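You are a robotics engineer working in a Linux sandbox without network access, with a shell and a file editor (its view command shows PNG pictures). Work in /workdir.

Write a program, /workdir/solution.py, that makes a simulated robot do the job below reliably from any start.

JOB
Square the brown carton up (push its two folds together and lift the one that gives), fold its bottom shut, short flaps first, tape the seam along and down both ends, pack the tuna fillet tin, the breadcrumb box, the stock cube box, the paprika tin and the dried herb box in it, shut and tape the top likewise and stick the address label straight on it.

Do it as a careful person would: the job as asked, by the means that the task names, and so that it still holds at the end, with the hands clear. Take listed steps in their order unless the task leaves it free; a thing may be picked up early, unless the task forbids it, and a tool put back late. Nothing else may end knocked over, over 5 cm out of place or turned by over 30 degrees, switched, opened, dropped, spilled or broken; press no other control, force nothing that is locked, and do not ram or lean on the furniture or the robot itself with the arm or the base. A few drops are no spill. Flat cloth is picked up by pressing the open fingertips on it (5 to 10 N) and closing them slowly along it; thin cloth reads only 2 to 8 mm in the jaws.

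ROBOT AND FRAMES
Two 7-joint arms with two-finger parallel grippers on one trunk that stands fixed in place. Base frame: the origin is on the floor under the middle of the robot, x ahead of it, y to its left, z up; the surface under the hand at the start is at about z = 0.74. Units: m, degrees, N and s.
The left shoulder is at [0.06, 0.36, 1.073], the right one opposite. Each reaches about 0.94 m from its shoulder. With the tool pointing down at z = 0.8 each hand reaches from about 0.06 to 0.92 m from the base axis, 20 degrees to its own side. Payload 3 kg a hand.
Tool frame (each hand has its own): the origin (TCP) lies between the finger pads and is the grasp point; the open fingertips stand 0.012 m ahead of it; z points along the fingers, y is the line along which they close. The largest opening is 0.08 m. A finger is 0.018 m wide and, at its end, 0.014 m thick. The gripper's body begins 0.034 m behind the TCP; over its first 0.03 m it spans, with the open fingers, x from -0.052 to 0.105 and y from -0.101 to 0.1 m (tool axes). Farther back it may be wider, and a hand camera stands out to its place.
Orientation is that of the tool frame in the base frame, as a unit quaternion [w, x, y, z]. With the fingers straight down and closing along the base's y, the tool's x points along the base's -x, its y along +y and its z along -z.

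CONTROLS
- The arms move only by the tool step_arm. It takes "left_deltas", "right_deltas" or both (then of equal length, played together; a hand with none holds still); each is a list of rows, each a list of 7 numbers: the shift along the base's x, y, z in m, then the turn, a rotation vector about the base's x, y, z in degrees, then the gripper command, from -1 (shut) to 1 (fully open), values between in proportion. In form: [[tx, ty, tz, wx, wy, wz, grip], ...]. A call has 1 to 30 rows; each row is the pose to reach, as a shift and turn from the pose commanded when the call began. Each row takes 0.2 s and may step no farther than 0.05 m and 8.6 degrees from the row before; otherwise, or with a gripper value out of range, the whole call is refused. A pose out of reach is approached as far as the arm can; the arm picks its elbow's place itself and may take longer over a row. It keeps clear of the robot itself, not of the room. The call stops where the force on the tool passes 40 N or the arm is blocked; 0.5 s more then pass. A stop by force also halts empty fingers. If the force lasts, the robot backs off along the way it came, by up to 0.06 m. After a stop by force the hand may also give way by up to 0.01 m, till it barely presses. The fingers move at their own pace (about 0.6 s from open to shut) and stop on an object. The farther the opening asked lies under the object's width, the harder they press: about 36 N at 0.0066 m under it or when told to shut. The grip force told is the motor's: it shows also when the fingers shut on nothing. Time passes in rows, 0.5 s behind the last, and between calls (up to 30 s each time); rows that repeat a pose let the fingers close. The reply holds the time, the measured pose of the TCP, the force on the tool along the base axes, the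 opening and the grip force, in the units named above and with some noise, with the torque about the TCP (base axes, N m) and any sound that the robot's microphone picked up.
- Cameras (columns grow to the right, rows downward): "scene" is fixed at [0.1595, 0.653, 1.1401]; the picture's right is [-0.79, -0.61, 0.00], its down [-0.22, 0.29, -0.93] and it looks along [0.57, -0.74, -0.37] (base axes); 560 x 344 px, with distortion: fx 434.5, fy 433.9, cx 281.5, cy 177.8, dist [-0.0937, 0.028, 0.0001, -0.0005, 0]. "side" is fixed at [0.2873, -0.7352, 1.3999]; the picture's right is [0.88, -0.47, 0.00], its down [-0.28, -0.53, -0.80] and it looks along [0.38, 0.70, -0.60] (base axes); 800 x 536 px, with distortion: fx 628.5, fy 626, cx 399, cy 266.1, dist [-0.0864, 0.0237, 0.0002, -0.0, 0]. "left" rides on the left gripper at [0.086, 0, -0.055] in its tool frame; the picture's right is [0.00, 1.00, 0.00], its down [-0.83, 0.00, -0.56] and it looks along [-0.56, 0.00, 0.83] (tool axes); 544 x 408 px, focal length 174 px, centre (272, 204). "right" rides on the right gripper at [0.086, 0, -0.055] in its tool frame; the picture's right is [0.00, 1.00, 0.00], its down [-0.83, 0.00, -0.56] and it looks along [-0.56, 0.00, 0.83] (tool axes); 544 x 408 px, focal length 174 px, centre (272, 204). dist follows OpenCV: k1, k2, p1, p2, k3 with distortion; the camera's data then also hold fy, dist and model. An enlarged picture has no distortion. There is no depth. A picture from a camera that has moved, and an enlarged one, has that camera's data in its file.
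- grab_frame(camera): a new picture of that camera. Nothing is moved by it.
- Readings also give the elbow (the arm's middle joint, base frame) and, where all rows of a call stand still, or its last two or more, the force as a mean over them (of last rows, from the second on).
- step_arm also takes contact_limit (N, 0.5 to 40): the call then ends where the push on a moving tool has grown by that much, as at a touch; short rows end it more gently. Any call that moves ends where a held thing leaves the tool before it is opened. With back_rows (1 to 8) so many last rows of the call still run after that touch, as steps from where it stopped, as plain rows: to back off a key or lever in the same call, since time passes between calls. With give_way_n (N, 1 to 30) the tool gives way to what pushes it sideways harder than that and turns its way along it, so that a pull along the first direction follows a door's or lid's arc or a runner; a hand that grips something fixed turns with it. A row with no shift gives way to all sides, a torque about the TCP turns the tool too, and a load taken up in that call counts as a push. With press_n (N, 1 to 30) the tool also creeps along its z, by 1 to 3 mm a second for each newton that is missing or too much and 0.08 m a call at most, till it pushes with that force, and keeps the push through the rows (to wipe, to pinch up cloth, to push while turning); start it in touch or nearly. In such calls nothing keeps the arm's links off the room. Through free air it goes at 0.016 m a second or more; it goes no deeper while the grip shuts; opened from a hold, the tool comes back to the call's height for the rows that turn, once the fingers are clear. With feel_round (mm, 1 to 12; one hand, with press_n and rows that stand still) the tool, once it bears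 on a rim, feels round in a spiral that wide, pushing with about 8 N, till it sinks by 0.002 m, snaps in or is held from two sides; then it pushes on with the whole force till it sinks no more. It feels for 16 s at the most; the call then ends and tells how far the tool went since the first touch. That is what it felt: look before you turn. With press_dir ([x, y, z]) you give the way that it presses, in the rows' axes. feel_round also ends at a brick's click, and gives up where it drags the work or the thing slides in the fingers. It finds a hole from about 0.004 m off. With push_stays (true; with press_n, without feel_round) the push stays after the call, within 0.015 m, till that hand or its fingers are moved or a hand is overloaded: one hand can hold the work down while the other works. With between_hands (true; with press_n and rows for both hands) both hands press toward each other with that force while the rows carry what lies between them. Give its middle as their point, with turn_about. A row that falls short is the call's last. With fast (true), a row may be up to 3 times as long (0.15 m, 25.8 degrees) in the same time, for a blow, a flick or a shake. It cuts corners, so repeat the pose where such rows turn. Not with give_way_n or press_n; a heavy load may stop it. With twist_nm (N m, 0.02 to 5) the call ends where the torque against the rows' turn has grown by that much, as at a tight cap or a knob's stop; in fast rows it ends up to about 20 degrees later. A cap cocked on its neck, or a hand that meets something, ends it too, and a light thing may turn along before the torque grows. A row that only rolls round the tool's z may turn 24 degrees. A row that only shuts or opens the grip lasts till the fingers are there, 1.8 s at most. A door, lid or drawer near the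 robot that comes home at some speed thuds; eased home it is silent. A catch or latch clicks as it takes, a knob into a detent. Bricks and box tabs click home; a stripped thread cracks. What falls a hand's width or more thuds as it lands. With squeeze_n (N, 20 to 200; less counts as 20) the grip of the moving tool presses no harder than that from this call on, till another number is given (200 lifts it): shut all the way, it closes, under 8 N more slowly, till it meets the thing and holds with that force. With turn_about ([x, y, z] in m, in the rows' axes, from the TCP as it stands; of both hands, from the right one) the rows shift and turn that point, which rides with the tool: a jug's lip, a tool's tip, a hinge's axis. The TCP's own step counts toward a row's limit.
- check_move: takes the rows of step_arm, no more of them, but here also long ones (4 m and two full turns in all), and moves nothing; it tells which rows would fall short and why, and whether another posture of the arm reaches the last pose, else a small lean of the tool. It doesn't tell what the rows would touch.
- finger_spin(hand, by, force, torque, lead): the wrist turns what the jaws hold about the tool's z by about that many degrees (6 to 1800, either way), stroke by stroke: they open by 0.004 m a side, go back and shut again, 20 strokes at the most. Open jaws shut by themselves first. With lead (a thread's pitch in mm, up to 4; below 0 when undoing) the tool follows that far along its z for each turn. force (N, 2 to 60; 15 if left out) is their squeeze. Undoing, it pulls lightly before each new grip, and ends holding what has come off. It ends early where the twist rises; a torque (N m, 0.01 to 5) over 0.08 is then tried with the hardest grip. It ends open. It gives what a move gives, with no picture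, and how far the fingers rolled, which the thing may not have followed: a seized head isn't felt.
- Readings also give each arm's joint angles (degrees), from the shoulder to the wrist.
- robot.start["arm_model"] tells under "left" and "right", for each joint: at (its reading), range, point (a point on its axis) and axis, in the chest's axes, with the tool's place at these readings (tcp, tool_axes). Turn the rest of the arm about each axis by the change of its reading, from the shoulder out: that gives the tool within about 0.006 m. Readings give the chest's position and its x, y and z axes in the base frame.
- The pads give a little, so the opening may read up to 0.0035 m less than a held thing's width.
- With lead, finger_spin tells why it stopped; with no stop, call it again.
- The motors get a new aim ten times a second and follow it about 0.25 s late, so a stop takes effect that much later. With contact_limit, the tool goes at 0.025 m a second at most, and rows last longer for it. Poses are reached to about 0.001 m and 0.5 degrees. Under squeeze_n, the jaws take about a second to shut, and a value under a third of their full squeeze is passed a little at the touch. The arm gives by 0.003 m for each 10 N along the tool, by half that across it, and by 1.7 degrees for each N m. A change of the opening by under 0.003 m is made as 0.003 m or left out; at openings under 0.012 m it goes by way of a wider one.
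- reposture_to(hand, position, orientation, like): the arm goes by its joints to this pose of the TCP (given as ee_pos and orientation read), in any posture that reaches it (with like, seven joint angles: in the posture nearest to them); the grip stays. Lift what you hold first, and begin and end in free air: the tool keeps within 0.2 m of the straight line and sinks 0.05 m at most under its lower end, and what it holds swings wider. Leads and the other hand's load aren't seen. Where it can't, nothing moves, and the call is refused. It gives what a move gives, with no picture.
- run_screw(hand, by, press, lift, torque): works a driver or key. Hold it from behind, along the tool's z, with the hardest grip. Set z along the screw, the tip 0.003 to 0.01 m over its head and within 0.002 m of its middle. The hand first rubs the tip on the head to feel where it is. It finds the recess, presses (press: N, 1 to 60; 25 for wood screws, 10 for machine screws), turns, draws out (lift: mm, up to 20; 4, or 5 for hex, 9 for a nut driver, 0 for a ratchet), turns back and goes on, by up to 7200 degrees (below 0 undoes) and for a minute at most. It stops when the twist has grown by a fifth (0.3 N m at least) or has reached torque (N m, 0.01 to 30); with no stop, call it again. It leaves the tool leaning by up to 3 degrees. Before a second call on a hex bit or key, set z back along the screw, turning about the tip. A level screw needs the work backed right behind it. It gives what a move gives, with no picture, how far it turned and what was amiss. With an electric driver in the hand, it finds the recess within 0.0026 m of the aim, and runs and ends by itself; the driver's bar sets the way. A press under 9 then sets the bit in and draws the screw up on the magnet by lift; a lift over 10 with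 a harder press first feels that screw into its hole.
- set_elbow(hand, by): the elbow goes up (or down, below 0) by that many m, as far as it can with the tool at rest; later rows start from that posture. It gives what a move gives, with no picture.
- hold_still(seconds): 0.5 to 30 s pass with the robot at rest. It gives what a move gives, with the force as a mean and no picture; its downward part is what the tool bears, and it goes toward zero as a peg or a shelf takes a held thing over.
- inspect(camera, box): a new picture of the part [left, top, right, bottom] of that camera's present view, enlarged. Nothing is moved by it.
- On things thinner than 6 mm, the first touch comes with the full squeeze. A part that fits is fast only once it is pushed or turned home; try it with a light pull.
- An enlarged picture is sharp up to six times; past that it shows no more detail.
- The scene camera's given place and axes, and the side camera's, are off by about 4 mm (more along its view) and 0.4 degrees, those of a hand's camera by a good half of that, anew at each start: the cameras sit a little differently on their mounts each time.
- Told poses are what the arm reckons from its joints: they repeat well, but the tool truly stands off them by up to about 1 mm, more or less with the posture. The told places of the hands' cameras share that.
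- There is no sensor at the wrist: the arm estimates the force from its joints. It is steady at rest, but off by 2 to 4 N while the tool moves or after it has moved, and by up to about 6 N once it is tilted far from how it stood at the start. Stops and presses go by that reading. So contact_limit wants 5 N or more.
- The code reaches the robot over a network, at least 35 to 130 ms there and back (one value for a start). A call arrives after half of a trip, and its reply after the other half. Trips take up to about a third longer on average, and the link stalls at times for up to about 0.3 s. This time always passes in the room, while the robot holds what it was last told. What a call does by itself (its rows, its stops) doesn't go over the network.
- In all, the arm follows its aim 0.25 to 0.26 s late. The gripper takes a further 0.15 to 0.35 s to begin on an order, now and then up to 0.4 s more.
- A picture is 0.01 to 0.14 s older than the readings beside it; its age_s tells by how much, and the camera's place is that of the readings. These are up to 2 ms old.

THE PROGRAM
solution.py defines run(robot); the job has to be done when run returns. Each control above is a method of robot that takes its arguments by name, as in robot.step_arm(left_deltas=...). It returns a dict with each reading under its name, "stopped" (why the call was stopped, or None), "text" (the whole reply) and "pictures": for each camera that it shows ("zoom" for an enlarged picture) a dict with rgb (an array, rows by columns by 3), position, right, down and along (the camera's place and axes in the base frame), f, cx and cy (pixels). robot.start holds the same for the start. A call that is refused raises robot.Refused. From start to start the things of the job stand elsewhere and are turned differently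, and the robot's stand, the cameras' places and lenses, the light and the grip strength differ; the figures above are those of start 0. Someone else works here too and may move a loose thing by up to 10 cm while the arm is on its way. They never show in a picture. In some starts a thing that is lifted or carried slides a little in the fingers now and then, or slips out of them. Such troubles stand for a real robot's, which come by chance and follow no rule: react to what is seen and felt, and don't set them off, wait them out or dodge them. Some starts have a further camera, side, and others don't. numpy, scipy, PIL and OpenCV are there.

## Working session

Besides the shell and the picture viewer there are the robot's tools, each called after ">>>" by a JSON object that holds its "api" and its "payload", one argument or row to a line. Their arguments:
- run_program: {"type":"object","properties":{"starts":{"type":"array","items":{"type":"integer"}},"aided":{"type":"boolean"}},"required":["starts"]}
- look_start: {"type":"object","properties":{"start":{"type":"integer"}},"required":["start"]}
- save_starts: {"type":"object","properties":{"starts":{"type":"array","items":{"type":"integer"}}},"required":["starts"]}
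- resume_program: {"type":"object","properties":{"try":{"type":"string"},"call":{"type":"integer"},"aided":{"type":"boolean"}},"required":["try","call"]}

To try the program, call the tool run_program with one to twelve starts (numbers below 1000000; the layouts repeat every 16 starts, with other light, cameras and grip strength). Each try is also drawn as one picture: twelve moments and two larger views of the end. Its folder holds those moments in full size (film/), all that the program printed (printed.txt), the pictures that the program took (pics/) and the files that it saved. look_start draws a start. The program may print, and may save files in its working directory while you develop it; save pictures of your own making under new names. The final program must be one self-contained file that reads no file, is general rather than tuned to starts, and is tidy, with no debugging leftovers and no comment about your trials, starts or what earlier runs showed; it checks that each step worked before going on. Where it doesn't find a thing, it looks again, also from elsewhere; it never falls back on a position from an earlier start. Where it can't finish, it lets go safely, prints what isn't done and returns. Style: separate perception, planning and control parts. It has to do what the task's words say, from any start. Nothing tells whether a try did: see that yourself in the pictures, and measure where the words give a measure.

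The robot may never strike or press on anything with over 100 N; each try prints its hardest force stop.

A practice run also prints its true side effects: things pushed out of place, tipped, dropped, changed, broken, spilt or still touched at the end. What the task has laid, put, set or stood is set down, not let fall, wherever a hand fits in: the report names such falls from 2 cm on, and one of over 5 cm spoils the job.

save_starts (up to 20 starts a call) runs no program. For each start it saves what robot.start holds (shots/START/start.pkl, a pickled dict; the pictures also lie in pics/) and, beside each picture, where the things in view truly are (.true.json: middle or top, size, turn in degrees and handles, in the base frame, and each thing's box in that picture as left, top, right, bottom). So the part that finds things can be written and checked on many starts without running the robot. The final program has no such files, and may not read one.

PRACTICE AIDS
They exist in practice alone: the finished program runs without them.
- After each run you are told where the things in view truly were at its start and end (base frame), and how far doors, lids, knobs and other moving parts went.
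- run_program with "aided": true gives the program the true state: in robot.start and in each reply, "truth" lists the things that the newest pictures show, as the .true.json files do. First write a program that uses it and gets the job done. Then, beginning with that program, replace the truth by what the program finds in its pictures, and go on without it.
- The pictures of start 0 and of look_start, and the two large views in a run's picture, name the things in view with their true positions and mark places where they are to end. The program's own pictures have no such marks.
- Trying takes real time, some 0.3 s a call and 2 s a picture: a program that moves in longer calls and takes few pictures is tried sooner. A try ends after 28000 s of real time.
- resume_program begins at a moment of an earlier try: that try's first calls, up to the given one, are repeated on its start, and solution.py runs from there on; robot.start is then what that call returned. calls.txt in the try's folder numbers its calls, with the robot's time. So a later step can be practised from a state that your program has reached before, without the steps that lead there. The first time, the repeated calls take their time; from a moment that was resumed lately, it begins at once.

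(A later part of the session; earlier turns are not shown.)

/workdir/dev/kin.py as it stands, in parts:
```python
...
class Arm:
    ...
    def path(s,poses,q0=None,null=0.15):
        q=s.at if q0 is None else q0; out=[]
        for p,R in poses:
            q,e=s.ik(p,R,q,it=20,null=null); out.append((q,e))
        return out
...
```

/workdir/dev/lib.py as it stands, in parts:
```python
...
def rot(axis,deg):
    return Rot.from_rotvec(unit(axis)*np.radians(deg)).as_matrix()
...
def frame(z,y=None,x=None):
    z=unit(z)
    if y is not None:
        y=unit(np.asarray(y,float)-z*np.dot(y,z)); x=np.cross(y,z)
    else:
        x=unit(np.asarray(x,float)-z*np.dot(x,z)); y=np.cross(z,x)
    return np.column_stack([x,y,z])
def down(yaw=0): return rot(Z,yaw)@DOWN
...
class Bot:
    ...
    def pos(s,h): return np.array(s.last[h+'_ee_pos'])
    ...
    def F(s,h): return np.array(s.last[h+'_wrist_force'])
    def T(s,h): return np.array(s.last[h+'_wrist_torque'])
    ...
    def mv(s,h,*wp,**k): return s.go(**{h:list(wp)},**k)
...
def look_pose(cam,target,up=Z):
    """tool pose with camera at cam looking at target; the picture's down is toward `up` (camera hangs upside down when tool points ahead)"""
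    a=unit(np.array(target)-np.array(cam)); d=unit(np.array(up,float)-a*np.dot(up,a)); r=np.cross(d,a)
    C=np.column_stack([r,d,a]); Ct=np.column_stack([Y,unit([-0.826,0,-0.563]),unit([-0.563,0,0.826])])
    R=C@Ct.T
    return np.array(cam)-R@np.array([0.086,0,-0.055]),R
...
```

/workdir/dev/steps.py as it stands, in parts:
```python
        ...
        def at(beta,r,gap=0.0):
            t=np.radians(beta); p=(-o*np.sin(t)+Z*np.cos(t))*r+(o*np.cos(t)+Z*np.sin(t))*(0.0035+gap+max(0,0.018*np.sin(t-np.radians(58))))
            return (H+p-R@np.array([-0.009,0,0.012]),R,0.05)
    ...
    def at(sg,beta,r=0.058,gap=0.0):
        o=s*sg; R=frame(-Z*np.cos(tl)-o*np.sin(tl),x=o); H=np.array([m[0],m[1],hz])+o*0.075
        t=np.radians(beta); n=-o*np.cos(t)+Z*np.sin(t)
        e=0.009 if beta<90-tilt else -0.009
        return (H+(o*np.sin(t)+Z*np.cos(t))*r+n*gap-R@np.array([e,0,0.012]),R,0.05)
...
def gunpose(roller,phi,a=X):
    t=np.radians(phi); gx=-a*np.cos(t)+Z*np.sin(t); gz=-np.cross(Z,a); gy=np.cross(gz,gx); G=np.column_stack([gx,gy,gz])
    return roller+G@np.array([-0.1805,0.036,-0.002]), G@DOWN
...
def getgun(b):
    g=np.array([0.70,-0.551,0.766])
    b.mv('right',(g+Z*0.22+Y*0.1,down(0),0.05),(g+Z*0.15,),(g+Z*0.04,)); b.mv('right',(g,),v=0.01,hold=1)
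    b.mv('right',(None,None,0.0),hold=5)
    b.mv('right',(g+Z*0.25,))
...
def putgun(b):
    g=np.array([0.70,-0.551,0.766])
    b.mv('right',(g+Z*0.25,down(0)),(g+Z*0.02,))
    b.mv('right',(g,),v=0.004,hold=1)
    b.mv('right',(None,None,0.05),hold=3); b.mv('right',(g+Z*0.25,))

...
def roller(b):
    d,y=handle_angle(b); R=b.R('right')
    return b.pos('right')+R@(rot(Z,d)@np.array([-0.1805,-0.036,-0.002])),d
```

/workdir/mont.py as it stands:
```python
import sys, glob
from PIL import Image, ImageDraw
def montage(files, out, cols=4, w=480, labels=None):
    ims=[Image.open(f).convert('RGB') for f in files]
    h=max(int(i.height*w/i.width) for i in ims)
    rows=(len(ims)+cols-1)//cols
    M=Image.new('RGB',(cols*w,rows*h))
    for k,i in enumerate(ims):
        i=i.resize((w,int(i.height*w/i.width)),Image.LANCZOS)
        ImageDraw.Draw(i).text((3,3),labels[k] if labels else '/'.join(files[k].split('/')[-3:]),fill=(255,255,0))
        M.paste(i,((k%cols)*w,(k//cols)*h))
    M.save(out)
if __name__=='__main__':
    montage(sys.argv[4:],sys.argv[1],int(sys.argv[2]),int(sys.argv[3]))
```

>>> {"api": "resume_program", "payload": {
  "try": "048_start0",
  "call": 281,
  "aided": true
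}}

```text
start 0: the program ran to its end; ended at 578 s after 55 calls; force stops 0; side effects: none; picture: runs/052_start0/film.png
truly, at the start (base frame, m): brown carton middle [0.739, -0.123, 0.744], turned -105.0 degrees; tuna fillet tin middle [0.571, 0.208, 0.753], turned 135.0 degrees; brown carton inside top [0.701, -0.113, 0.82], turned -105.0 degrees; breadcrumb box middle [0.733, 0.211, 0.756], turned 93.0 degrees; stock cube box middle [0.557, 0.097, 0.752], turned -92.0 degrees; paprika tin middle [0.637, 0.083, 0.755], turned -93.0 degrees; dried herb box middle [0.75, 0.07, 0.753], turned -89.0 degrees; address label middle [0.843, 0.168, 0.815], turned -107.0 degrees; brown carton back bottom flap middle [0.621, -0.247, 0.753], turned to 0.0 degrees (shut 90.0, open 0.0); brown carton right bottom flap middle [0.616, -0.282, 0.746], turned to -0.0 degrees (shut 90.0, open 0.0); brown carton front bottom flap middle [0.658, -0.102, 0.744], turned to 0.0 degrees (shut 90.0, open 0.0); slim hot pepper tuna can middle [0.605, 0.363, 0.768], turned -65.0 degrees; brown carton left bottom flap middle [0.671, -0.069, 0.75], turned to 0.0 degrees (shut 90.0, open 0.0); brown carton back wall middle [0.702, -0.268, 0.753], turned to 178.0 degrees (shut 90.0, open 0.0); brown carton right wall middle [0.693, -0.302, 0.746], turned to 2.0 degrees (shut 90.0, open 0.0); slim sweet corn tuna can middle [0.605, 0.445, 0.768], turned -125.0 degrees
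truly, at the end (base frame, m): brown carton middle [0.696, -0.114, 0.789], turned 0.0 degrees; dried herb box middle [0.75, 0.07, 0.753], turned -89.0 degrees; red tape gun middle [0.742, -0.535, 0.769], turned 0.0 degrees; brown carton front top flap middle [0.696, -0.152, 0.835], turned to 90.2 degrees (shut 90.0, open 0.0); label feeder middle [0.868, 0.16, 0.777], turned -107.0 degrees; video lamp middle [0.815, -0.735, 0.842], turned -90.0 degrees; brown carton left top flap middle [0.626, -0.189, 0.831], turned to 89.9 degrees (shut 90.0, open 0.0); red plug middle [0.576, -0.675, 0.746], turned -90.0 degrees; red lead middle [0.678, -0.745, 0.743]; brown carton front bottom flap middle [0.696, -0.152, 0.744], turned to 90.0 degrees (shut 90.0, open 0.0); brown carton back top flap middle [0.703, -0.229, 0.835], turned to 90.2 degrees (shut 90.0, open 0.0); brown carton left wall middle [0.588, -0.191, 0.789], turned to 87.5 degrees (shut 90.0, open 0.0); brown carton right wall middle [0.811, -0.191, 0.789], turned to 87.5 degrees (shut 90.0, open 0.0); brown carton back wall middle [0.703, -0.267, 0.789], turned to 92.5 degrees (shut 90.0, open 0.0); brown carton left bottom flap middle [0.626, -0.189, 0.747], turned to 89.7 degrees (shut 90.0, open 0.0); slim sweet corn tuna can middle [0.688, 0.363, 0.768], turned -65.0 degrees
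truly, parts that move: brown carton back bottom flap turns from 90 (shut) to 0 (open) degrees: 0 at the start, 0 to 90 on the way, 90 at the end; brown carton right bottom flap turns from 90 (shut) to 0 (open) degrees: -0 at the start, -0 to -0 on the way, -0 at the end; brown carton front bottom flap turns from 90 (shut) to 0 (open) degrees: 0 at the start, 0 to 90 on the way, 90 at the end; brown carton left bottom flap turns from 90 (shut) to 0 (open) degrees: 0 at the start, 0 to 89.7 on the way, 89.7 at the end; brown carton back wall turns from 90 (shut) to 0 (open) degrees: 178 at the start, 92.5 to 178 on the way, 92.5 at the end; brown carton right wall turns from 90 (shut) to 0 (open) degrees: 2 at the start, 2 to 87.5 on the way, 87.5 at the end; brown carton front top flap turns from 90 (shut) to 0 (open) degrees: 90.3 at the start, 90.2 to 90.3 on the way, 90.2 at the end; brown carton back top flap turns from 90 (shut) to 0 (open) degrees: 90.3 at the start, 90.2 to 90.3 on the way, 90.2 at the end
free [ 0.9 -4. ] 0.5 0.022 roller [ 329. -375.  179.] pry -7.3 [] 
over [ 1.8 -5.8] 0.16 0.022 roller [52.  0. 32.] pry -0.7 [] 
(50, 12) [ 0.6 -4.8] 0.19 0.022 roller [53. -0. 15.] pry -0.9 [] 
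(50, 9) [ 0.7 -0.5] -0.25 0.022 roller [55. -0. 14.] pry -0.9 ['rip'] 
(50, 6) [-0.7  4.1] -0.72 0.022 roller [57. -0. 14.] pry -0.7 [] 
(25, 6) [2.6 2.3] -0.78 0.022 roller [32. -1. 13.] pry -0.6 ['rip'] 
(3, 6) [0.1 2.1] -0.72 0.022 roller [ 9. -0. 12.] pry -0.3 ['rip'] 
(3, 14) [-1.6 -6.2] 0.22 0.022 roller [ 5.  1. 16.] pry -0.4 [] 
(-10, 14) [ 0.3 -5.2] 0.29 0.022 roller [-7.  1. 16.] pry -0.6 [] 
(-18, 5) [ 1.1 -4.8] 0.27 0.022 roller [-16.   1.   6.] pry -0.4 [] 
(-18, -16) [-13.9  16.2] -0.5 0.022 roller [-15.   3.  -7.] pry -0.7 ['rip'] 
(-13, -16) [-11.1  12. ] -0.44 0.022 roller [-9.  3. -7.] pry -0.9 [] 
(-10, -16) [-11.5  11.5] -0.57 0.022 roller [-6.  3. -7.] pry -0.8 [] 
(-7, -16) [-12.3  11.2] -0.55 0.022 roller [-3.  2. -7.] pry -0.9 [] 
(-4, -16) [-12.4  11.2] -0.46 0.022 roller [ 0.  3. -7.] pry -1.0 [] 
(-4, -30) [-13.   14.5] -1.01 0.0234 roller [ 11.   3. -11.] pry -4.8 [] 
(-4, -45) [-0.5 -3.2] 0.19 0.0223 roller [ -3.   1. -45.] pry 0.0 [] 
-135 [-1.1 -6.9] 0.13 0.022 roller [  1.   1. -42.] pry -1.3 [] 
-130 [-1.3 -6.6] 0.22 0.022 roller [  1.   0. -42.] pry -1.7 [] 
-125 [ 0.3 -5.7] 0.2 0.022 roller [ 16.  -0. -34.] pry -6.6 [] 
away [ 0.6 -6.6] 0.2 0.022 roller [-23.   0. -28.] pry -9.9 [] 
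off [-0.5 -5.9] 0.14 0.022 roller [   7. -200.  119.] pry -24.4 ['snap']
```

```bash
cd /workdir; cat > solution.py <<'EOF'
import sys; sys.path.insert(0,'/workdir/dev')
from steps import *
def run(robot):
    b=Bot(robot); b.verbose=False
    a=rot(Z,-1)@X; s=np.cross(Z,a); c=np.array([0.666,-0.191,0.8368]); g=lambda p,phi=-95:gunpose(p,phi,a)
    n=c-a*0.1118; F=-140
    def log(t):
        hd=[l[7:] for l in b.last['text'].split('\n') if 'hear' in l.lower()]; F_,T_=b.F('right'),b.T('right'); r,d=roller(b); b.at('left',n+Z*0.0,0.06)
        print(t,F_[[0,2]],T_[1],b.last['right_opening'],'roller',((r-n)*1000).round(0),'pry',d.round(1),hd,b.last['stopped'] or '',b.truth.get('brown carton',{}).get('centre'))
    getgun(b)
    p,R=look_pose(n+s*0.2+Z*0.01-a*0.005,n)
    b.mv('left',(p+Z*0.05,R,0.08),(p,))
    b.mv('right',g(n+a*0.05+Z*0.08-s*0.15,F),g(n+a*0.02+Z*0.03,F))
    for x,z in ((3,14),(-10,14),(-18,5),(-18,-4),(-18,-10),(-18,-16),(-18,-25),(-14,-25),(-14,-45)):
        b.mv('right',g(n+a*x/1000+Z*z/1000,F),v=0.005); log((x,z))
EOF
```

```text
(no output)
```

>>> {"api": "resume_program", "payload": {
  "try": "048_start0",
  "call": 281,
  "aided": true
}}

```text
start 0: the program ran to its end; ended at 551 s after 33 calls; force stops 0; side effects: rk gun is still touched; picture: runs/053_start0/film.png
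truly, at the start (base frame, m): brown carton middle [0.739, -0.123, 0.744], turned -105.0 degrees; tuna fillet tin middle [0.571, 0.208, 0.753], turned 135.0 degrees; brown carton inside top [0.701, -0.113, 0.82], turned -105.0 degrees; breadcrumb box middle [0.733, 0.211, 0.756], turned 93.0 degrees; stock cube box middle [0.557, 0.097, 0.752], turned -92.0 degrees; paprika tin middle [0.637, 0.083, 0.755], turned -93.0 degrees; dried herb box middle [0.75, 0.07, 0.753], turned -89.0 degrees; address label middle [0.843, 0.168, 0.815], turned -107.0 degrees; brown carton back bottom flap middle [0.621, -0.247, 0.753], turned to 0.0 degrees (shut 90.0, open 0.0); brown carton right bottom flap middle [0.616, -0.282, 0.746], turned to -0.0 degrees (shut 90.0, open 0.0); brown carton front bottom flap middle [0.658, -0.102, 0.744], turned to 0.0 degrees (shut 90.0, open 0.0); slim hot pepper tuna can middle [0.605, 0.363, 0.768], turned -65.0 degrees; brown carton left bottom flap middle [0.671, -0.069, 0.75], turned to 0.0 degrees (shut 90.0, open 0.0); brown carton back wall middle [0.702, -0.268, 0.753], turned to 178.0 degrees (shut 90.0, open 0.0); brown carton right wall middle [0.693, -0.302, 0.746], turned to 2.0 degrees (shut 90.0, open 0.0); slim sweet corn tuna can middle [0.605, 0.445, 0.768], turned -125.0 degrees
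truly, at the end (base frame, m): brown carton middle [0.675, -0.113, 0.789], turned -1.0 degrees; dried herb box middle [0.75, 0.07, 0.753], turned -89.0 degrees; address label middle [0.843, 0.168, 0.815], turned -107.0 degrees; red tape gun middle [0.469, -0.189, 0.921], turned -1.0 degrees; brown carton left top flap middle [0.603, -0.187, 0.831], turned to 90.0 degrees (shut 90.0, open 0.0); brown carton left wall middle [0.565, -0.188, 0.789], turned to 87.5 degrees (shut 90.0, open 0.0); brown carton front top flap middle [0.674, -0.152, 0.835], turned to 90.3 degrees (shut 90.0, open 0.0); brown carton front bottom flap middle [0.674, -0.152, 0.744], turned to 90.0 degrees (shut 90.0, open 0.0); brown carton back top flap middle [0.679, -0.229, 0.835], turned to 90.3 degrees (shut 90.0, open 0.0); brown carton back wall middle [0.679, -0.267, 0.789], turned to 92.5 degrees (shut 90.0, open 0.0); brown carton right wall middle [0.789, -0.192, 0.789], turned to 87.5 degrees (shut 90.0, open 0.0); label feeder middle [0.868, 0.16, 0.777], turned -107.0 degrees
truly, parts that move: brown carton back bottom flap turns from 90 (shut) to 0 (open) degrees: 0 at the start, 0 to 0 on the way, 0 at the end; brown carton right bottom flap turns from 90 (shut) to 0 (open) degrees: -0 at the start, -0 to -0 on the way, -0 at the end; brown carton front bottom flap turns from 90 (shut) to 0 (open) degrees: 0 at the start, 0 to 90 on the way, 90 at the end; brown carton left bottom flap turns from 90 (shut) to 0 (open) degrees: 0 at the start, 0 to 0 on the way, 0 at the end; brown carton back wall turns from 90 (shut) to 0 (open) degrees: 178 at the start, 92.5 to 178 on the way, 92.5 at the end; brown carton right wall turns from 90 (shut) to 0 (open) degrees: 2 at the start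, 2 to 87.5 on the way, 87.5 at the end; brown carton front top flap turns from 90 (shut) to 0 (open) degrees: 90.3 at the start, 90.3 to 90.3 on the way, 90.3 at the end; brown carton back top flap turns from 90 (shut) to 0 (open) degrees: 90.3 at the start, 90.3 to 90.3 on the way, 90.3 at the end
(3, 14) [ 1.5 -5.2] 0.24 0.022 roller [ 4.  0. 15.] pry -0.0 []  [0.664, -0.114, 0.789]
(-10, 14) [ 1.9 -6.2] 0.14 0.022 roller [-9.  0. 15.] pry -0.1 []  [0.664, -0.114, 0.789]
(-18, 5) [ 3.  -4.9] 0.2 0.022 roller [-17.   0.   6.] pry 0.1 []  [0.664, -0.114, 0.789]
(-18, -4) [-2.4 -3.6] 0.45 0.022 roller [-19.   1.  -4.] pry -0.0 []  [0.664, -0.114, 0.789]
(-18, -10) [-3.9  1.6] 0.07 0.022 roller [-17.   1.  -8.] pry 0.1 ['rip']  [0.665, -0.114, 0.789]
(-18, -16) [-7.   8.3] -0.68 0.022 roller [-14.   2.  -9.] pry -0.0 []  [0.669, -0.114, 0.789]
(-18, -25) [-0.4 -3.2] 0.18 0.022 roller [-18.   1. -25.] pry 0.0 []  [0.675, -0.113, 0.789]
(-14, -25) [-2.  -4.6] 0.26 0.022 roller [-14.   1. -26.] pry 0.3 []  [0.675, -0.113, 0.789]
(-14, -45) [-1.2 -4.5] 0.19 0.022 roller [-13.   0. -44.] pry -0.1 []  [0.675, -0.113, 0.789]
```

```bash
cd /workdir; python3 mont.py v/a.png 3 600 $(ls runs/053_start0/pics/*zoom.png | tail -9)
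```

```text
(no output)
```

View /workdir/v/a.png

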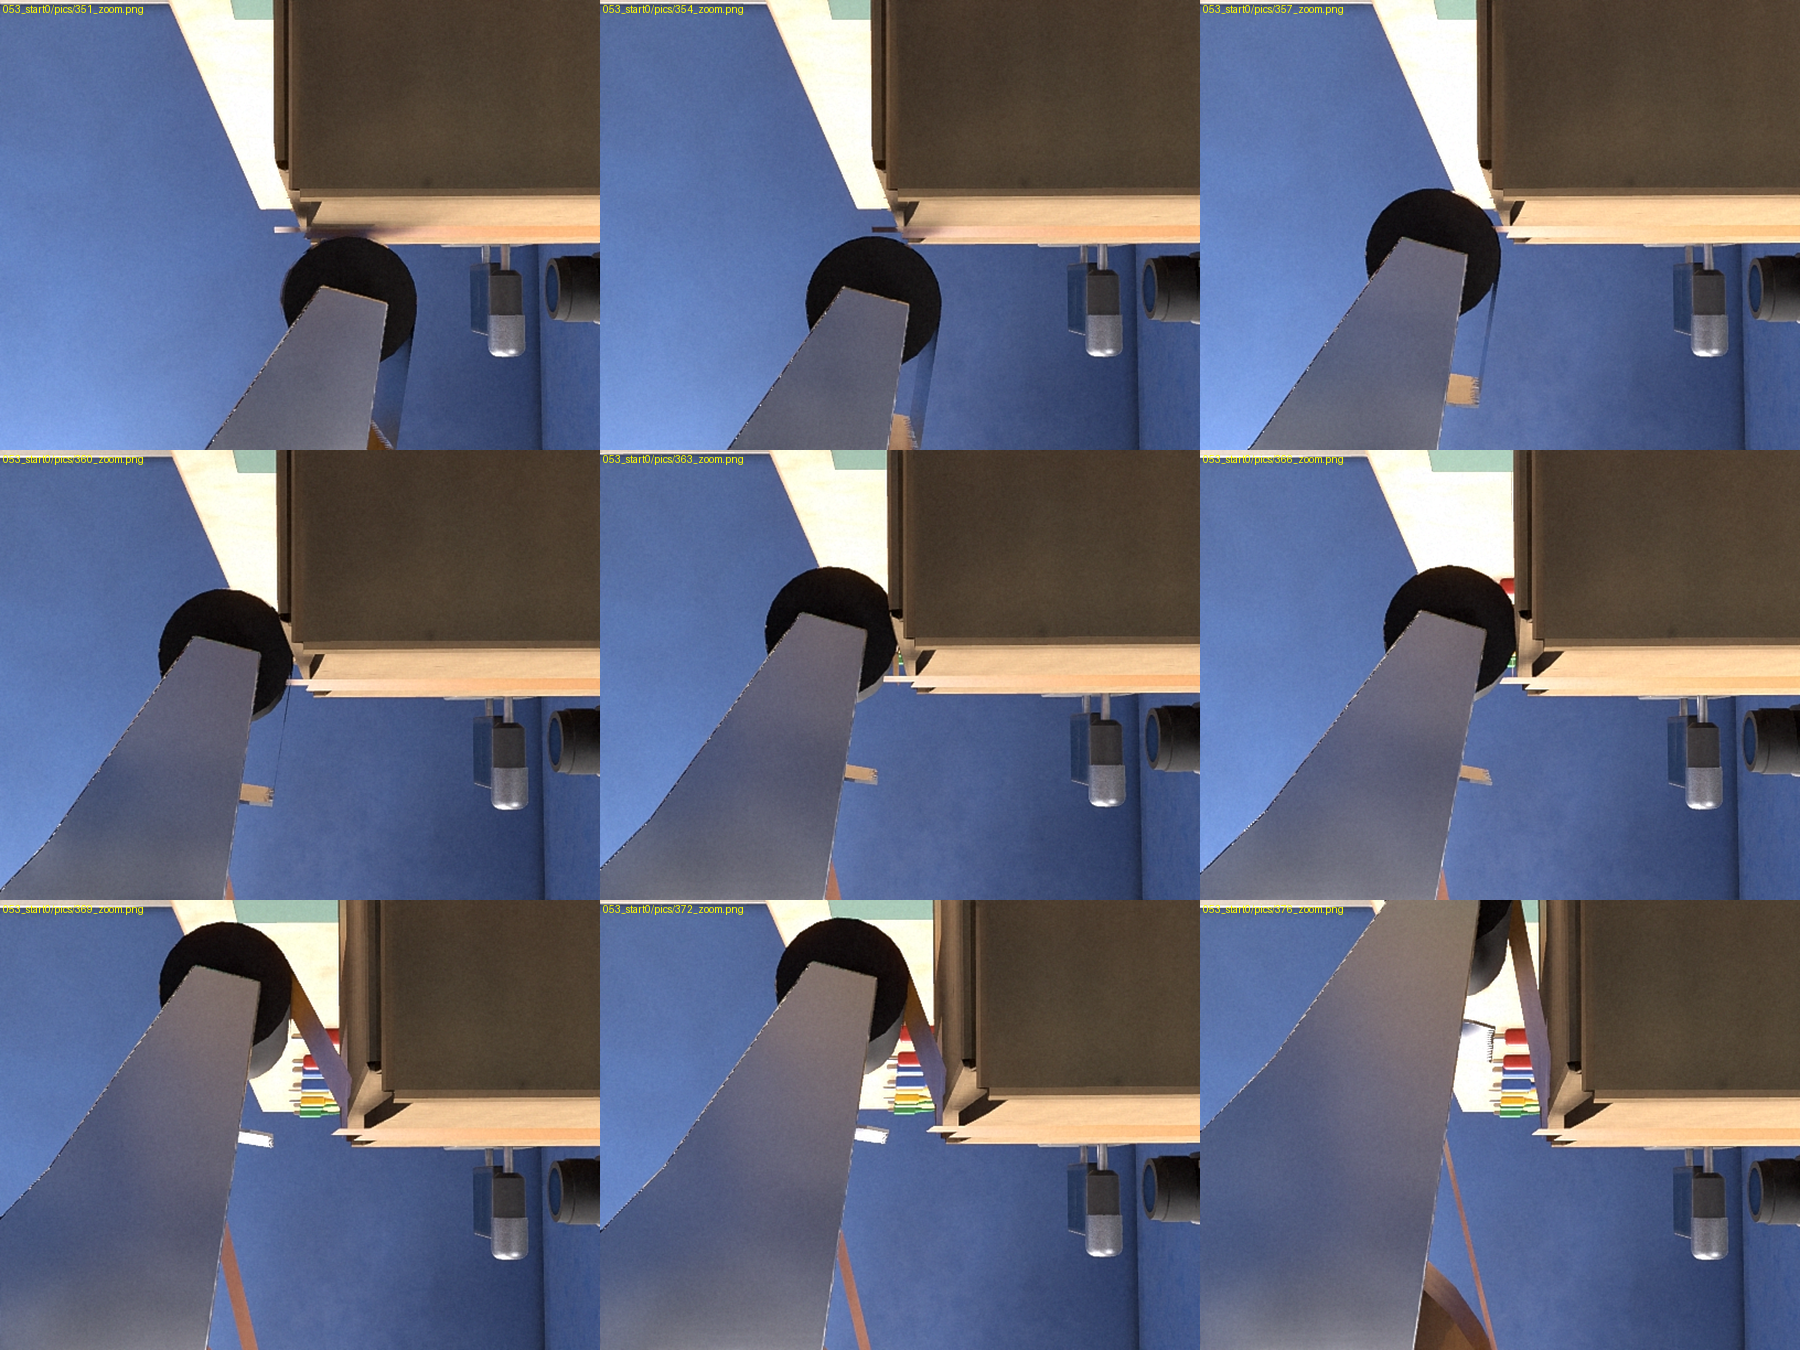

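```bash
cd /workdir; cat > solution.py <<'EOF'
import sys; sys.path.insert(0,'/workdir/dev')
from steps import *
def run(robot):
    b=Bot(robot); b.verbose=False
    a=rot(Z,-1)@X; s=np.cross(Z,a); c=np.array([0.666,-0.191,0.8368]); g=lambda p,phi=-95:gunpose(p-a*0.004+Z*0.002,phi,a)
    n=c-a*0.1133; F=-140
    def log(t):
        hd=[l[7:] for l in b.last['text'].split('\n') if 'hear' in l.lower()]; F_,T_=b.F('right'),b.T('right')
        print(t,F_[[0,2]],T_[1],b.last['right_opening'],b.F('left'),hd,b.last['stopped'] or ''); return hd
    getgun(b); log('free')
    R=frame(-Z-s,x=s); P=c+s*0.055+a*0.02-R@np.array([0.009,0,0.012])
    b.mv('left',(P+Z*0.05+s*0.06,R,0.06),(P+Z*0.004,)); b.mv('left',(None,),press_n=14,press_dir=[0,0,-1],push_stays=True,hold=8); print(b.pos('left')-P)
    b.mv('right',g(n+a*0.05+Z*0.08-s*0.15,F),g(n+a*0.05+Z*0.03,F)); log('over')
    for x,z in ((50,12),(50,6),(25,6),(5,6),(5,15),(-18,15),(-28,2),(-28,-20)):
        b.mv('right',g(n+a*x/1000+Z*z/1000,F),v=0.005); log((x,z))
    for x in range(-19,0,2):
        b.mv('right',g(n+a*x/1000-Z*0.02,F),v=0.005)
        if log(x): break
    x-=-1
    for z in (-14,-30,-45):
        b.mv('right',g(n+a*x/1000+Z*z/1000,F),v=0.005); log((x,z))
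    for phi in (-136,-132,-128,-124,-120):
        b.mv('right',g(n+a*x/1000-Z*0.045,phi),w=3)
        if 'snap' in str(log(phi)): break
    b.mv('right',g(n-a*0.05-Z*0.045,-128),v=0.01); log('away')
    b.mv('right',g(n-a*0.05+Z*0.07-s*0.2,-128)); log('off')
    b.mv('left',(b.pos('left')+Z*0.05+s*0.05,),(b.pos('left')+Z*0.15+s*0.2,))
    putgun(b)
    b.at('side',np.array([0.56,-0.19,0.8]),0.1)
EOF
```

```text
(no output)
```

>>> {"api": "resume_program", "payload": {
  "try": "048_start0",
  "call": 281,
  "aided": true
}}

```text
start 0: the program ran to its end; ended at 579 s after 33 calls; force stops 0; side effects: none; picture: runs/054_start0/film.png
truly, at the start (base frame, m): brown carton middle [0.739, -0.123, 0.744], turned -105.0 degrees; tuna fillet tin middle [0.571, 0.208, 0.753], turned 135.0 degrees; brown carton inside top [0.701, -0.113, 0.82], turned -105.0 degrees; breadcrumb box middle [0.733, 0.211, 0.756], turned 93.0 degrees; stock cube box middle [0.557, 0.097, 0.752], turned -92.0 degrees; paprika tin middle [0.637, 0.083, 0.755], turned -93.0 degrees; dried herb box middle [0.75, 0.07, 0.753], turned -89.0 degrees; address label middle [0.843, 0.168, 0.815], turned -107.0 degrees; brown carton back bottom flap middle [0.621, -0.247, 0.753], turned to 0.0 degrees (shut 90.0, open 0.0); brown carton right bottom flap middle [0.616, -0.282, 0.746], turned to -0.0 degrees (shut 90.0, open 0.0); brown carton front bottom flap middle [0.658, -0.102, 0.744], turned to 0.0 degrees (shut 90.0, open 0.0); slim hot pepper tuna can middle [0.605, 0.363, 0.768], turned -65.0 degrees; brown carton left bottom flap middle [0.671, -0.069, 0.75], turned to 0.0 degrees (shut 90.0, open 0.0); brown carton back wall middle [0.702, -0.268, 0.753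], turned to 178.0 degrees (shut 90.0, open 0.0); brown carton right wall middle [0.693, -0.302, 0.746], turned to 2.0 degrees (shut 90.0, open 0.0); slim sweet corn tuna can middle [0.605, 0.445, 0.768], turned -125.0 degrees
truly, at the end (base frame, m): brown carton middle [0.662, -0.111, 0.789], turned 0.0 degrees; dried herb box middle [0.75, 0.07, 0.753], turned -89.0 degrees; address label middle [0.843, 0.168, 0.815], turned -107.0 degrees; red tape gun middle [0.742, -0.535, 0.769], turned 0.0 degrees; brown carton front top flap middle [0.662, -0.149, 0.835], turned to 90.3 degrees (shut 90.0, open 0.0); label feeder middle [0.868, 0.16, 0.777], turned -107.0 degrees; video lamp middle [0.815, -0.735, 0.842], turned -90.0 degrees; brown carton right top flap middle [0.738, -0.19, 0.831], turned to 90.0 degrees (shut 90.0, open 0.0); brown carton left top flap middle [0.591, -0.186, 0.831], turned to 90.0 degrees (shut 90.0, open 0.0); red plug middle [0.576, -0.675, 0.746], turned -90.0 degrees; brown carton front bottom flap middle [0.662, -0.149, 0.744], turned to 90.0 degrees (shut 90.0, open 0.0); brown carton back top flap middle [0.667, -0.226, 0.835], turned to 90.1 degrees (shut 90.0, open 0.0); red lead middle [0.678, -0.745, 0.743]; brown carton right wall middle [0.776, -0.189, 0.789], turned to 87.5 degrees (shut 90.0, open 0.0); brown carton left wall middle [0.553, -0.187, 0.789], turned to 87.5 degrees (shut 90.0, open 0.0); brown carton back wall middle [0.667, -0.265, 0.789], turned to 92.5 degrees (shut 90.0, open 0.0)
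truly, parts that move: brown carton back bottom flap turns from 90 (shut) to 0 (open) degrees: 0 at the start, 0 to 0 on the way, 0 at the end; brown carton right bottom flap turns from 90 (shut) to 0 (open) degrees: -0 at the start, -0 to -0 on the way, -0 at the end; brown carton front bottom flap turns from 90 (shut) to 0 (open) degrees: 0 at the start, 0 to 90 on the way, 90 at the end; brown carton left bottom flap turns from 90 (shut) to 0 (open) degrees: 0 at the start, 0 to 0 on the way, 0 at the end; brown carton back wall turns from 90 (shut) to 0 (open) degrees: 178 at the start, 92.5 to 178 on the way, 92.5 at the end; brown carton right wall turns from 90 (shut) to 0 (open) degrees: 2 at the start, 2 to 87.5 on the way, 87.5 at the end; brown carton front top flap turns from 90 (shut) to 0 (open) degrees: 90.3 at the start, 90.3 to 90.3 on the way, 90.3 at the end; brown carton back top flap turns from 90 (shut) to 0 (open) degrees: 90.3 at the start, 90.1 to 90.3 on the way, 90.1 at the end
free [ 0.5 -4. ] 0.42 0.022 [-1.7 -1.  -0.5] [] 
[ 0.0003  0.0016 -0.0005]
over [ 0.2 -6. ] 0.16 0.022 [-3.   1.3 14.4] [] 
(50, 12) [ 1.3 -3.6] 0.25 0.022 [-2.6  1.2 14. ] [] 
(50, 6) [-0.8  1.7] -0.31 0.022 [-2.6  1.5 14.2] ['rip'] 
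(25, 6) [1.6 1.3] -0.55 0.022 [-1.8  0.4 13.6] ['rip'] 
(5, 6) [ 1.1 -0.2] -0.46 0.022 [-2.6  0.9 13.9] ['rip'] 
(5, 15) [-0.8 -5.5] 0.25 0.022 [-2.3  0.6 13.8] [] 
(-18, 15) [ 0.5 -4.9] 0.26 0.022 [-2.9  1.6 14.5] [] 
(-28, 2) [ 2.2 -4.3] 0.24 0.022 [-2.3  1.1 14.2] [] 
(-28, -20) [ 0.9 -5.2] 0.3 0.022 [-2.6  1.3 14.7] [] 
-19 [-1.5 -6.1] 0.26 0.022 [-2.4  1.6 14.8] [] 
-17 [-1.4 -6.4] 0.23 0.022 [-2.3  0.9 14.2] [] 
-15 [-1.8 -6. ] 0.41 0.022 [-2.3  0.7 13.9] [] 
-13 [-4.2 -6.7] 0.63 0.022 [-1.6  0.1 13.6] ['rip'] 
(-12, -14) [-5.8 -6.7] 0.73 0.022 [-1.8  0.7 13.9] [] 
(-12, -30) [-4.4 -2.6] 0.66 0.022 [-1.7  1.  14. ] ['rip'] 
(-12, -45) [-6.5 -2.3] 0.71 0.022 [-1.3  0.5 13.3] ['rip'] 
-136 [-4.7 -7.4] 0.71 0.022 [-2.  1. 14.] [] 
-132 [-2.6 -6.5] 0.58 0.022 [-2.2  1.3 14.4] [] 
-128 [-7.5 -4.1] 1.03 0.022 [-1.1 -0.1 13.4] ['snap'] 
away [ 1.9 -5. ] 0.22 0.022 [-1.8  0.8 14.1] [] 
off [ 0.5 -6.6] 0.19 0.022 [-1.8  2.2 14.2] []
```

```bash
cd /workdir; python3 mont.py v/a.png 1 700 $(ls runs/054_start0/pics/*zoom.png | tail -1); tail -2 runs/054_start0/calls.txt
```

```text
313 578.9 s step_arm
314 579.0 s inspect
```

View /workdir/v/a.png

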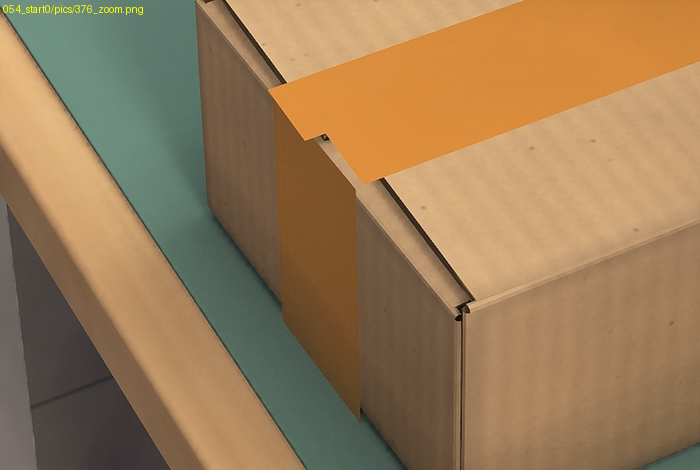

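```bash
cd /workdir
cat > solution.py <<'EOF'
import sys; sys.path.insert(0,'/workdir/dev')
from steps import *
def run(robot):
    b=Bot(robot); b.verbose=True
    L=np.array([0.843,0.168,0.815]); d=rot(Z,-17)@X; sd=np.cross(Z,d); E=L-d*0.057
    def tool(th,d=d): return frame(d*np.cos(np.radians(th))-Z*np.sin(np.radians(th)),x=np.cross(Z,d))
    def log(t,P=L):
        b.at('right',P,0.12); print(t,b.truth.get('address label'))
    p,R=look_pose(np.array([0.72,-0.12,0.93]),L-d*0.04)
    b.mv('right',(np.array([0.6,-0.3,1.05]),down(90),0.08),(p,R))
    R=tool(32); tip=E+d*0.014; P=tip-R[:,2]*0.012
    b.mv('left',(P-d*0.12+Z*0.15,down(-100),0.025),(P-d*0.08+Z*0.06,R),(P-d*0.04,))
    b.mv('left',(P,),v=0.008,hold=1); log('open')
    b.mv('left',(None,None,0.0),hold=5); log('shut')
    b.mv('left',(P-d*0.02+Z*0.01,),v=0.005); log('pull')
    b.mv('left',(P-d*0.05+Z*0.04,),v=0.005); log('pull2')
    b.mv('left',(P-d*0.10+Z*0.1,),v=0.01); log('pull3',L-d*0.08+Z*0.05)
    b.mv('left',(P-d*0.16+Z*0.16,),v=0.01,hold=3); log('pull4',L-d*0.16+Z*0.12)
EOF
```

```text
(no output)
```

>>> {"api": "resume_program", "payload": {
  "try": "054_start0",
  "call": 313,
  "aided": true
}}

```text
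start 0: the program ran to its end; ended at 601 s after 14 calls; force stops 0; side effects: rk label is still touched; picture: runs/055_start0/film.png
truly, at the start (base frame, m): brown carton middle [0.739, -0.123, 0.744], turned -105.0 degrees; tuna fillet tin middle [0.571, 0.208, 0.753], turned 135.0 degrees; brown carton inside top [0.701, -0.113, 0.82], turned -105.0 degrees; breadcrumb box middle [0.733, 0.211, 0.756], turned 93.0 degrees; stock cube box middle [0.557, 0.097, 0.752], turned -92.0 degrees; paprika tin middle [0.637, 0.083, 0.755], turned -93.0 degrees; dried herb box middle [0.75, 0.07, 0.753], turned -89.0 degrees; address label middle [0.843, 0.168, 0.815], turned -107.0 degrees; brown carton back bottom flap middle [0.621, -0.247, 0.753], turned to 0.0 degrees (shut 90.0, open 0.0); brown carton right bottom flap middle [0.616, -0.282, 0.746], turned to -0.0 degrees (shut 90.0, open 0.0); brown carton front bottom flap middle [0.658, -0.102, 0.744], turned to 0.0 degrees (shut 90.0, open 0.0); slim hot pepper tuna can middle [0.605, 0.363, 0.768], turned -65.0 degrees; brown carton left bottom flap middle [0.671, -0.069, 0.75], turned to 0.0 degrees (shut 90.0, open 0.0); brown carton back wall middle [0.702, -0.268, 0.753], turned to 178.0 degrees (shut 90.0, open 0.0); brown carton right wall middle [0.693, -0.302, 0.746], turned to 2.0 degrees (shut 90.0, open 0.0); slim sweet corn tuna can middle [0.605, 0.445, 0.768], turned -125.0 degrees
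truly, at the end (base frame, m): brown carton middle [0.662, -0.112, 0.789], turned -1.0 degrees; dried herb box middle [0.75, 0.07, 0.753], turned -89.0 degrees; address label middle [0.681, 0.217, 0.943], turned -107.0 degrees; brown carton front top flap middle [0.662, -0.15, 0.835], turned to 90.3 degrees (shut 90.0, open 0.0); brown carton right wall middle [0.777, -0.19, 0.789], turned to 87.5 degrees (shut 90.0, open 0.0); brown carton back top flap middle [0.668, -0.227, 0.835], turned to 90.2 degrees (shut 90.0, open 0.0); brown carton front bottom flap middle [0.662, -0.15, 0.744], turned to 90.0 degrees (shut 90.0, open 0.0); brown carton left top flap middle [0.591, -0.186, 0.831], turned to 90.0 degrees (shut 90.0, open 0.0); slim hot pepper tuna can middle [0.605, 0.363, 0.768], turned -65.0 degrees; slim sweet corn tuna can middle [0.688, 0.363, 0.768], turned -65.0 degrees; label feeder middle [0.868, 0.16, 0.777], turned -107.0 degrees; slim sweet pepper tuna can middle [0.771, 0.363, 0.768], turned -125.0 degrees; brown carton left wall middle [0.553, -0.188, 0.789], turned to 87.5 degrees (shut 90.0, open 0.0); slim sweet corn tuna can middle [0.605, 0.445, 0.768], turned -125.0 degrees; slim sweet pepper tuna can middle [0.688, 0.445, 0.768], turned -45.0 degrees; slim hot pepper tuna can middle [0.771, 0.445, 0.768], turned -45.0 degrees
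truly, parts that move: brown carton back bottom flap turns from 90 (shut) to 0 (open) degrees: 0 at the start, 0 to 0 on the way, 0 at the end; brown carton right bottom flap turns from 90 (shut) to 0 (open) degrees: -0 at the start, -0 to -0 on the way, -0 at the end; brown carton front bottom flap turns from 90 (shut) to 0 (open) degrees: 0 at the start, 0 to 90 on the way, 90 at the end; brown carton left bottom flap turns from 90 (shut) to 0 (open) degrees: 0 at the start, 0 to 0 on the way, 0 at the end; brown carton back wall turns from 90 (shut) to 0 (open) degrees: 178 at the start, 178 to 178 on the way, 178 at the end; brown carton right wall turns from 90 (shut) to 0 (open) degrees: 2 at the start, 2 to 87.5 on the way, 87.5 at the end; brown carton front top flap turns from 90 (shut) to 0 (open) degrees: 90.3 at the start, 90.3 to 90.3 on the way, 90.3 at the end; brown carton back top flap turns from 90 (shut) to 0 (open) degrees: 90.3 at the start, 90.2 to 90.3 on the way, 90.2 at the end
[1] t=583.0  |r p[ 0.7487 -0.022   0.9351] F[-1.9  2.9 -0.1] T[-0.28  0.02 -0.26] o0.0799 g0.0
[2] t=587.0  |l p[0.7537 0.1951 0.8208] F[-0.7 -3.4 -2.9] T[ 0.12 -0.69  0.44] o0.0248 g0.0
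[3] t=588.8  |l p[0.7916 0.1836 0.8216] F[-1.7 -2.9 -4.4] T[-0.06 -0.97  0.35] o0.0248 g0.1
open {'name': 'address label', 'centre': [0.843, 0.168, 0.815], 'size': [0.076, 0.114, 0.0], 'yaw': -107.0, 'tilt': 0, 'foot_top_z': [0.814, 0.816]}
[5] t=591.2  |l p[0.7929 0.183  0.8302] F[ 0.9 -4.4 12.1] T[-0.36 -1.43  0.11] o0.0018 g35.6 ERR 9mm 1.4deg
shut {'name': 'address label', 'centre': [0.844, 0.167, 0.823], 'size': [0.076, 0.114, 0.0], 'yaw': -107.0, 'tilt': 0, 'foot_top_z': [0.815, 0.83]}
[7] t=592.9  |l p[0.7722 0.1897 0.8316] F[-0.1 -2.3 -3.9] T[ 0.09 -0.86  0.25] o0.0004 g36.1
pull {'name': 'address label', 'centre': [0.821, 0.175, 0.829], 'size': [0.076, 0.114, 0.0], 'yaw': -107.0, 'tilt': 31, 'foot_top_z': [0.81, 0.848]}
[9] t=595.3  |l p[0.7439 0.1986 0.8616] F[ 0.2 -2.  -4.2] T[-0.09 -0.8   0.3 ] o0.0004 g35.8
pull2 {'name': 'address label', 'centre': [0.795, 0.183, 0.838], 'size': [0.076, 0.114, 0.0], 'yaw': -107.0, 'tilt': 24, 'foot_top_z': [0.815, 0.861]}
[11] t=597.6  |l p[0.6966 0.213  0.921 ] F[ 0.7 -1.4 -4.3] T[ 0.04 -0.76  0.2 ] o0.0004 g36.1
pull3 {'name': 'address label', 'centre': [0.738, 0.2, 0.883], 'size': [0.076, 0.114, 0.0], 'yaw': -107.0, 'tilt': 45, 'foot_top_z': [0.845, 0.92]}
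[13] t=600.6  |l p[0.6389 0.2299 0.9813] F[-0.1 -2.3 -3.2] T[ 0.02 -0.78  0.26] o0.0004 g35.7
pull4 {'name': 'address label', 'centre': [0.681, 0.217, 0.943], 'size': [0.076, 0.114, 0.0], 'yaw': -107.0, 'tilt': 45, 'foot_top_z': [0.905, 0.98]}
```

```bash
cd /workdir; python3 mont.py v/a.png 3 600 $(ls runs/055_start0/pics/*zoom.png | tail -6); tail -2 runs/055_start0/calls.txt
```

```text
326 600.6 s step_arm
327 600.7 s inspect
```

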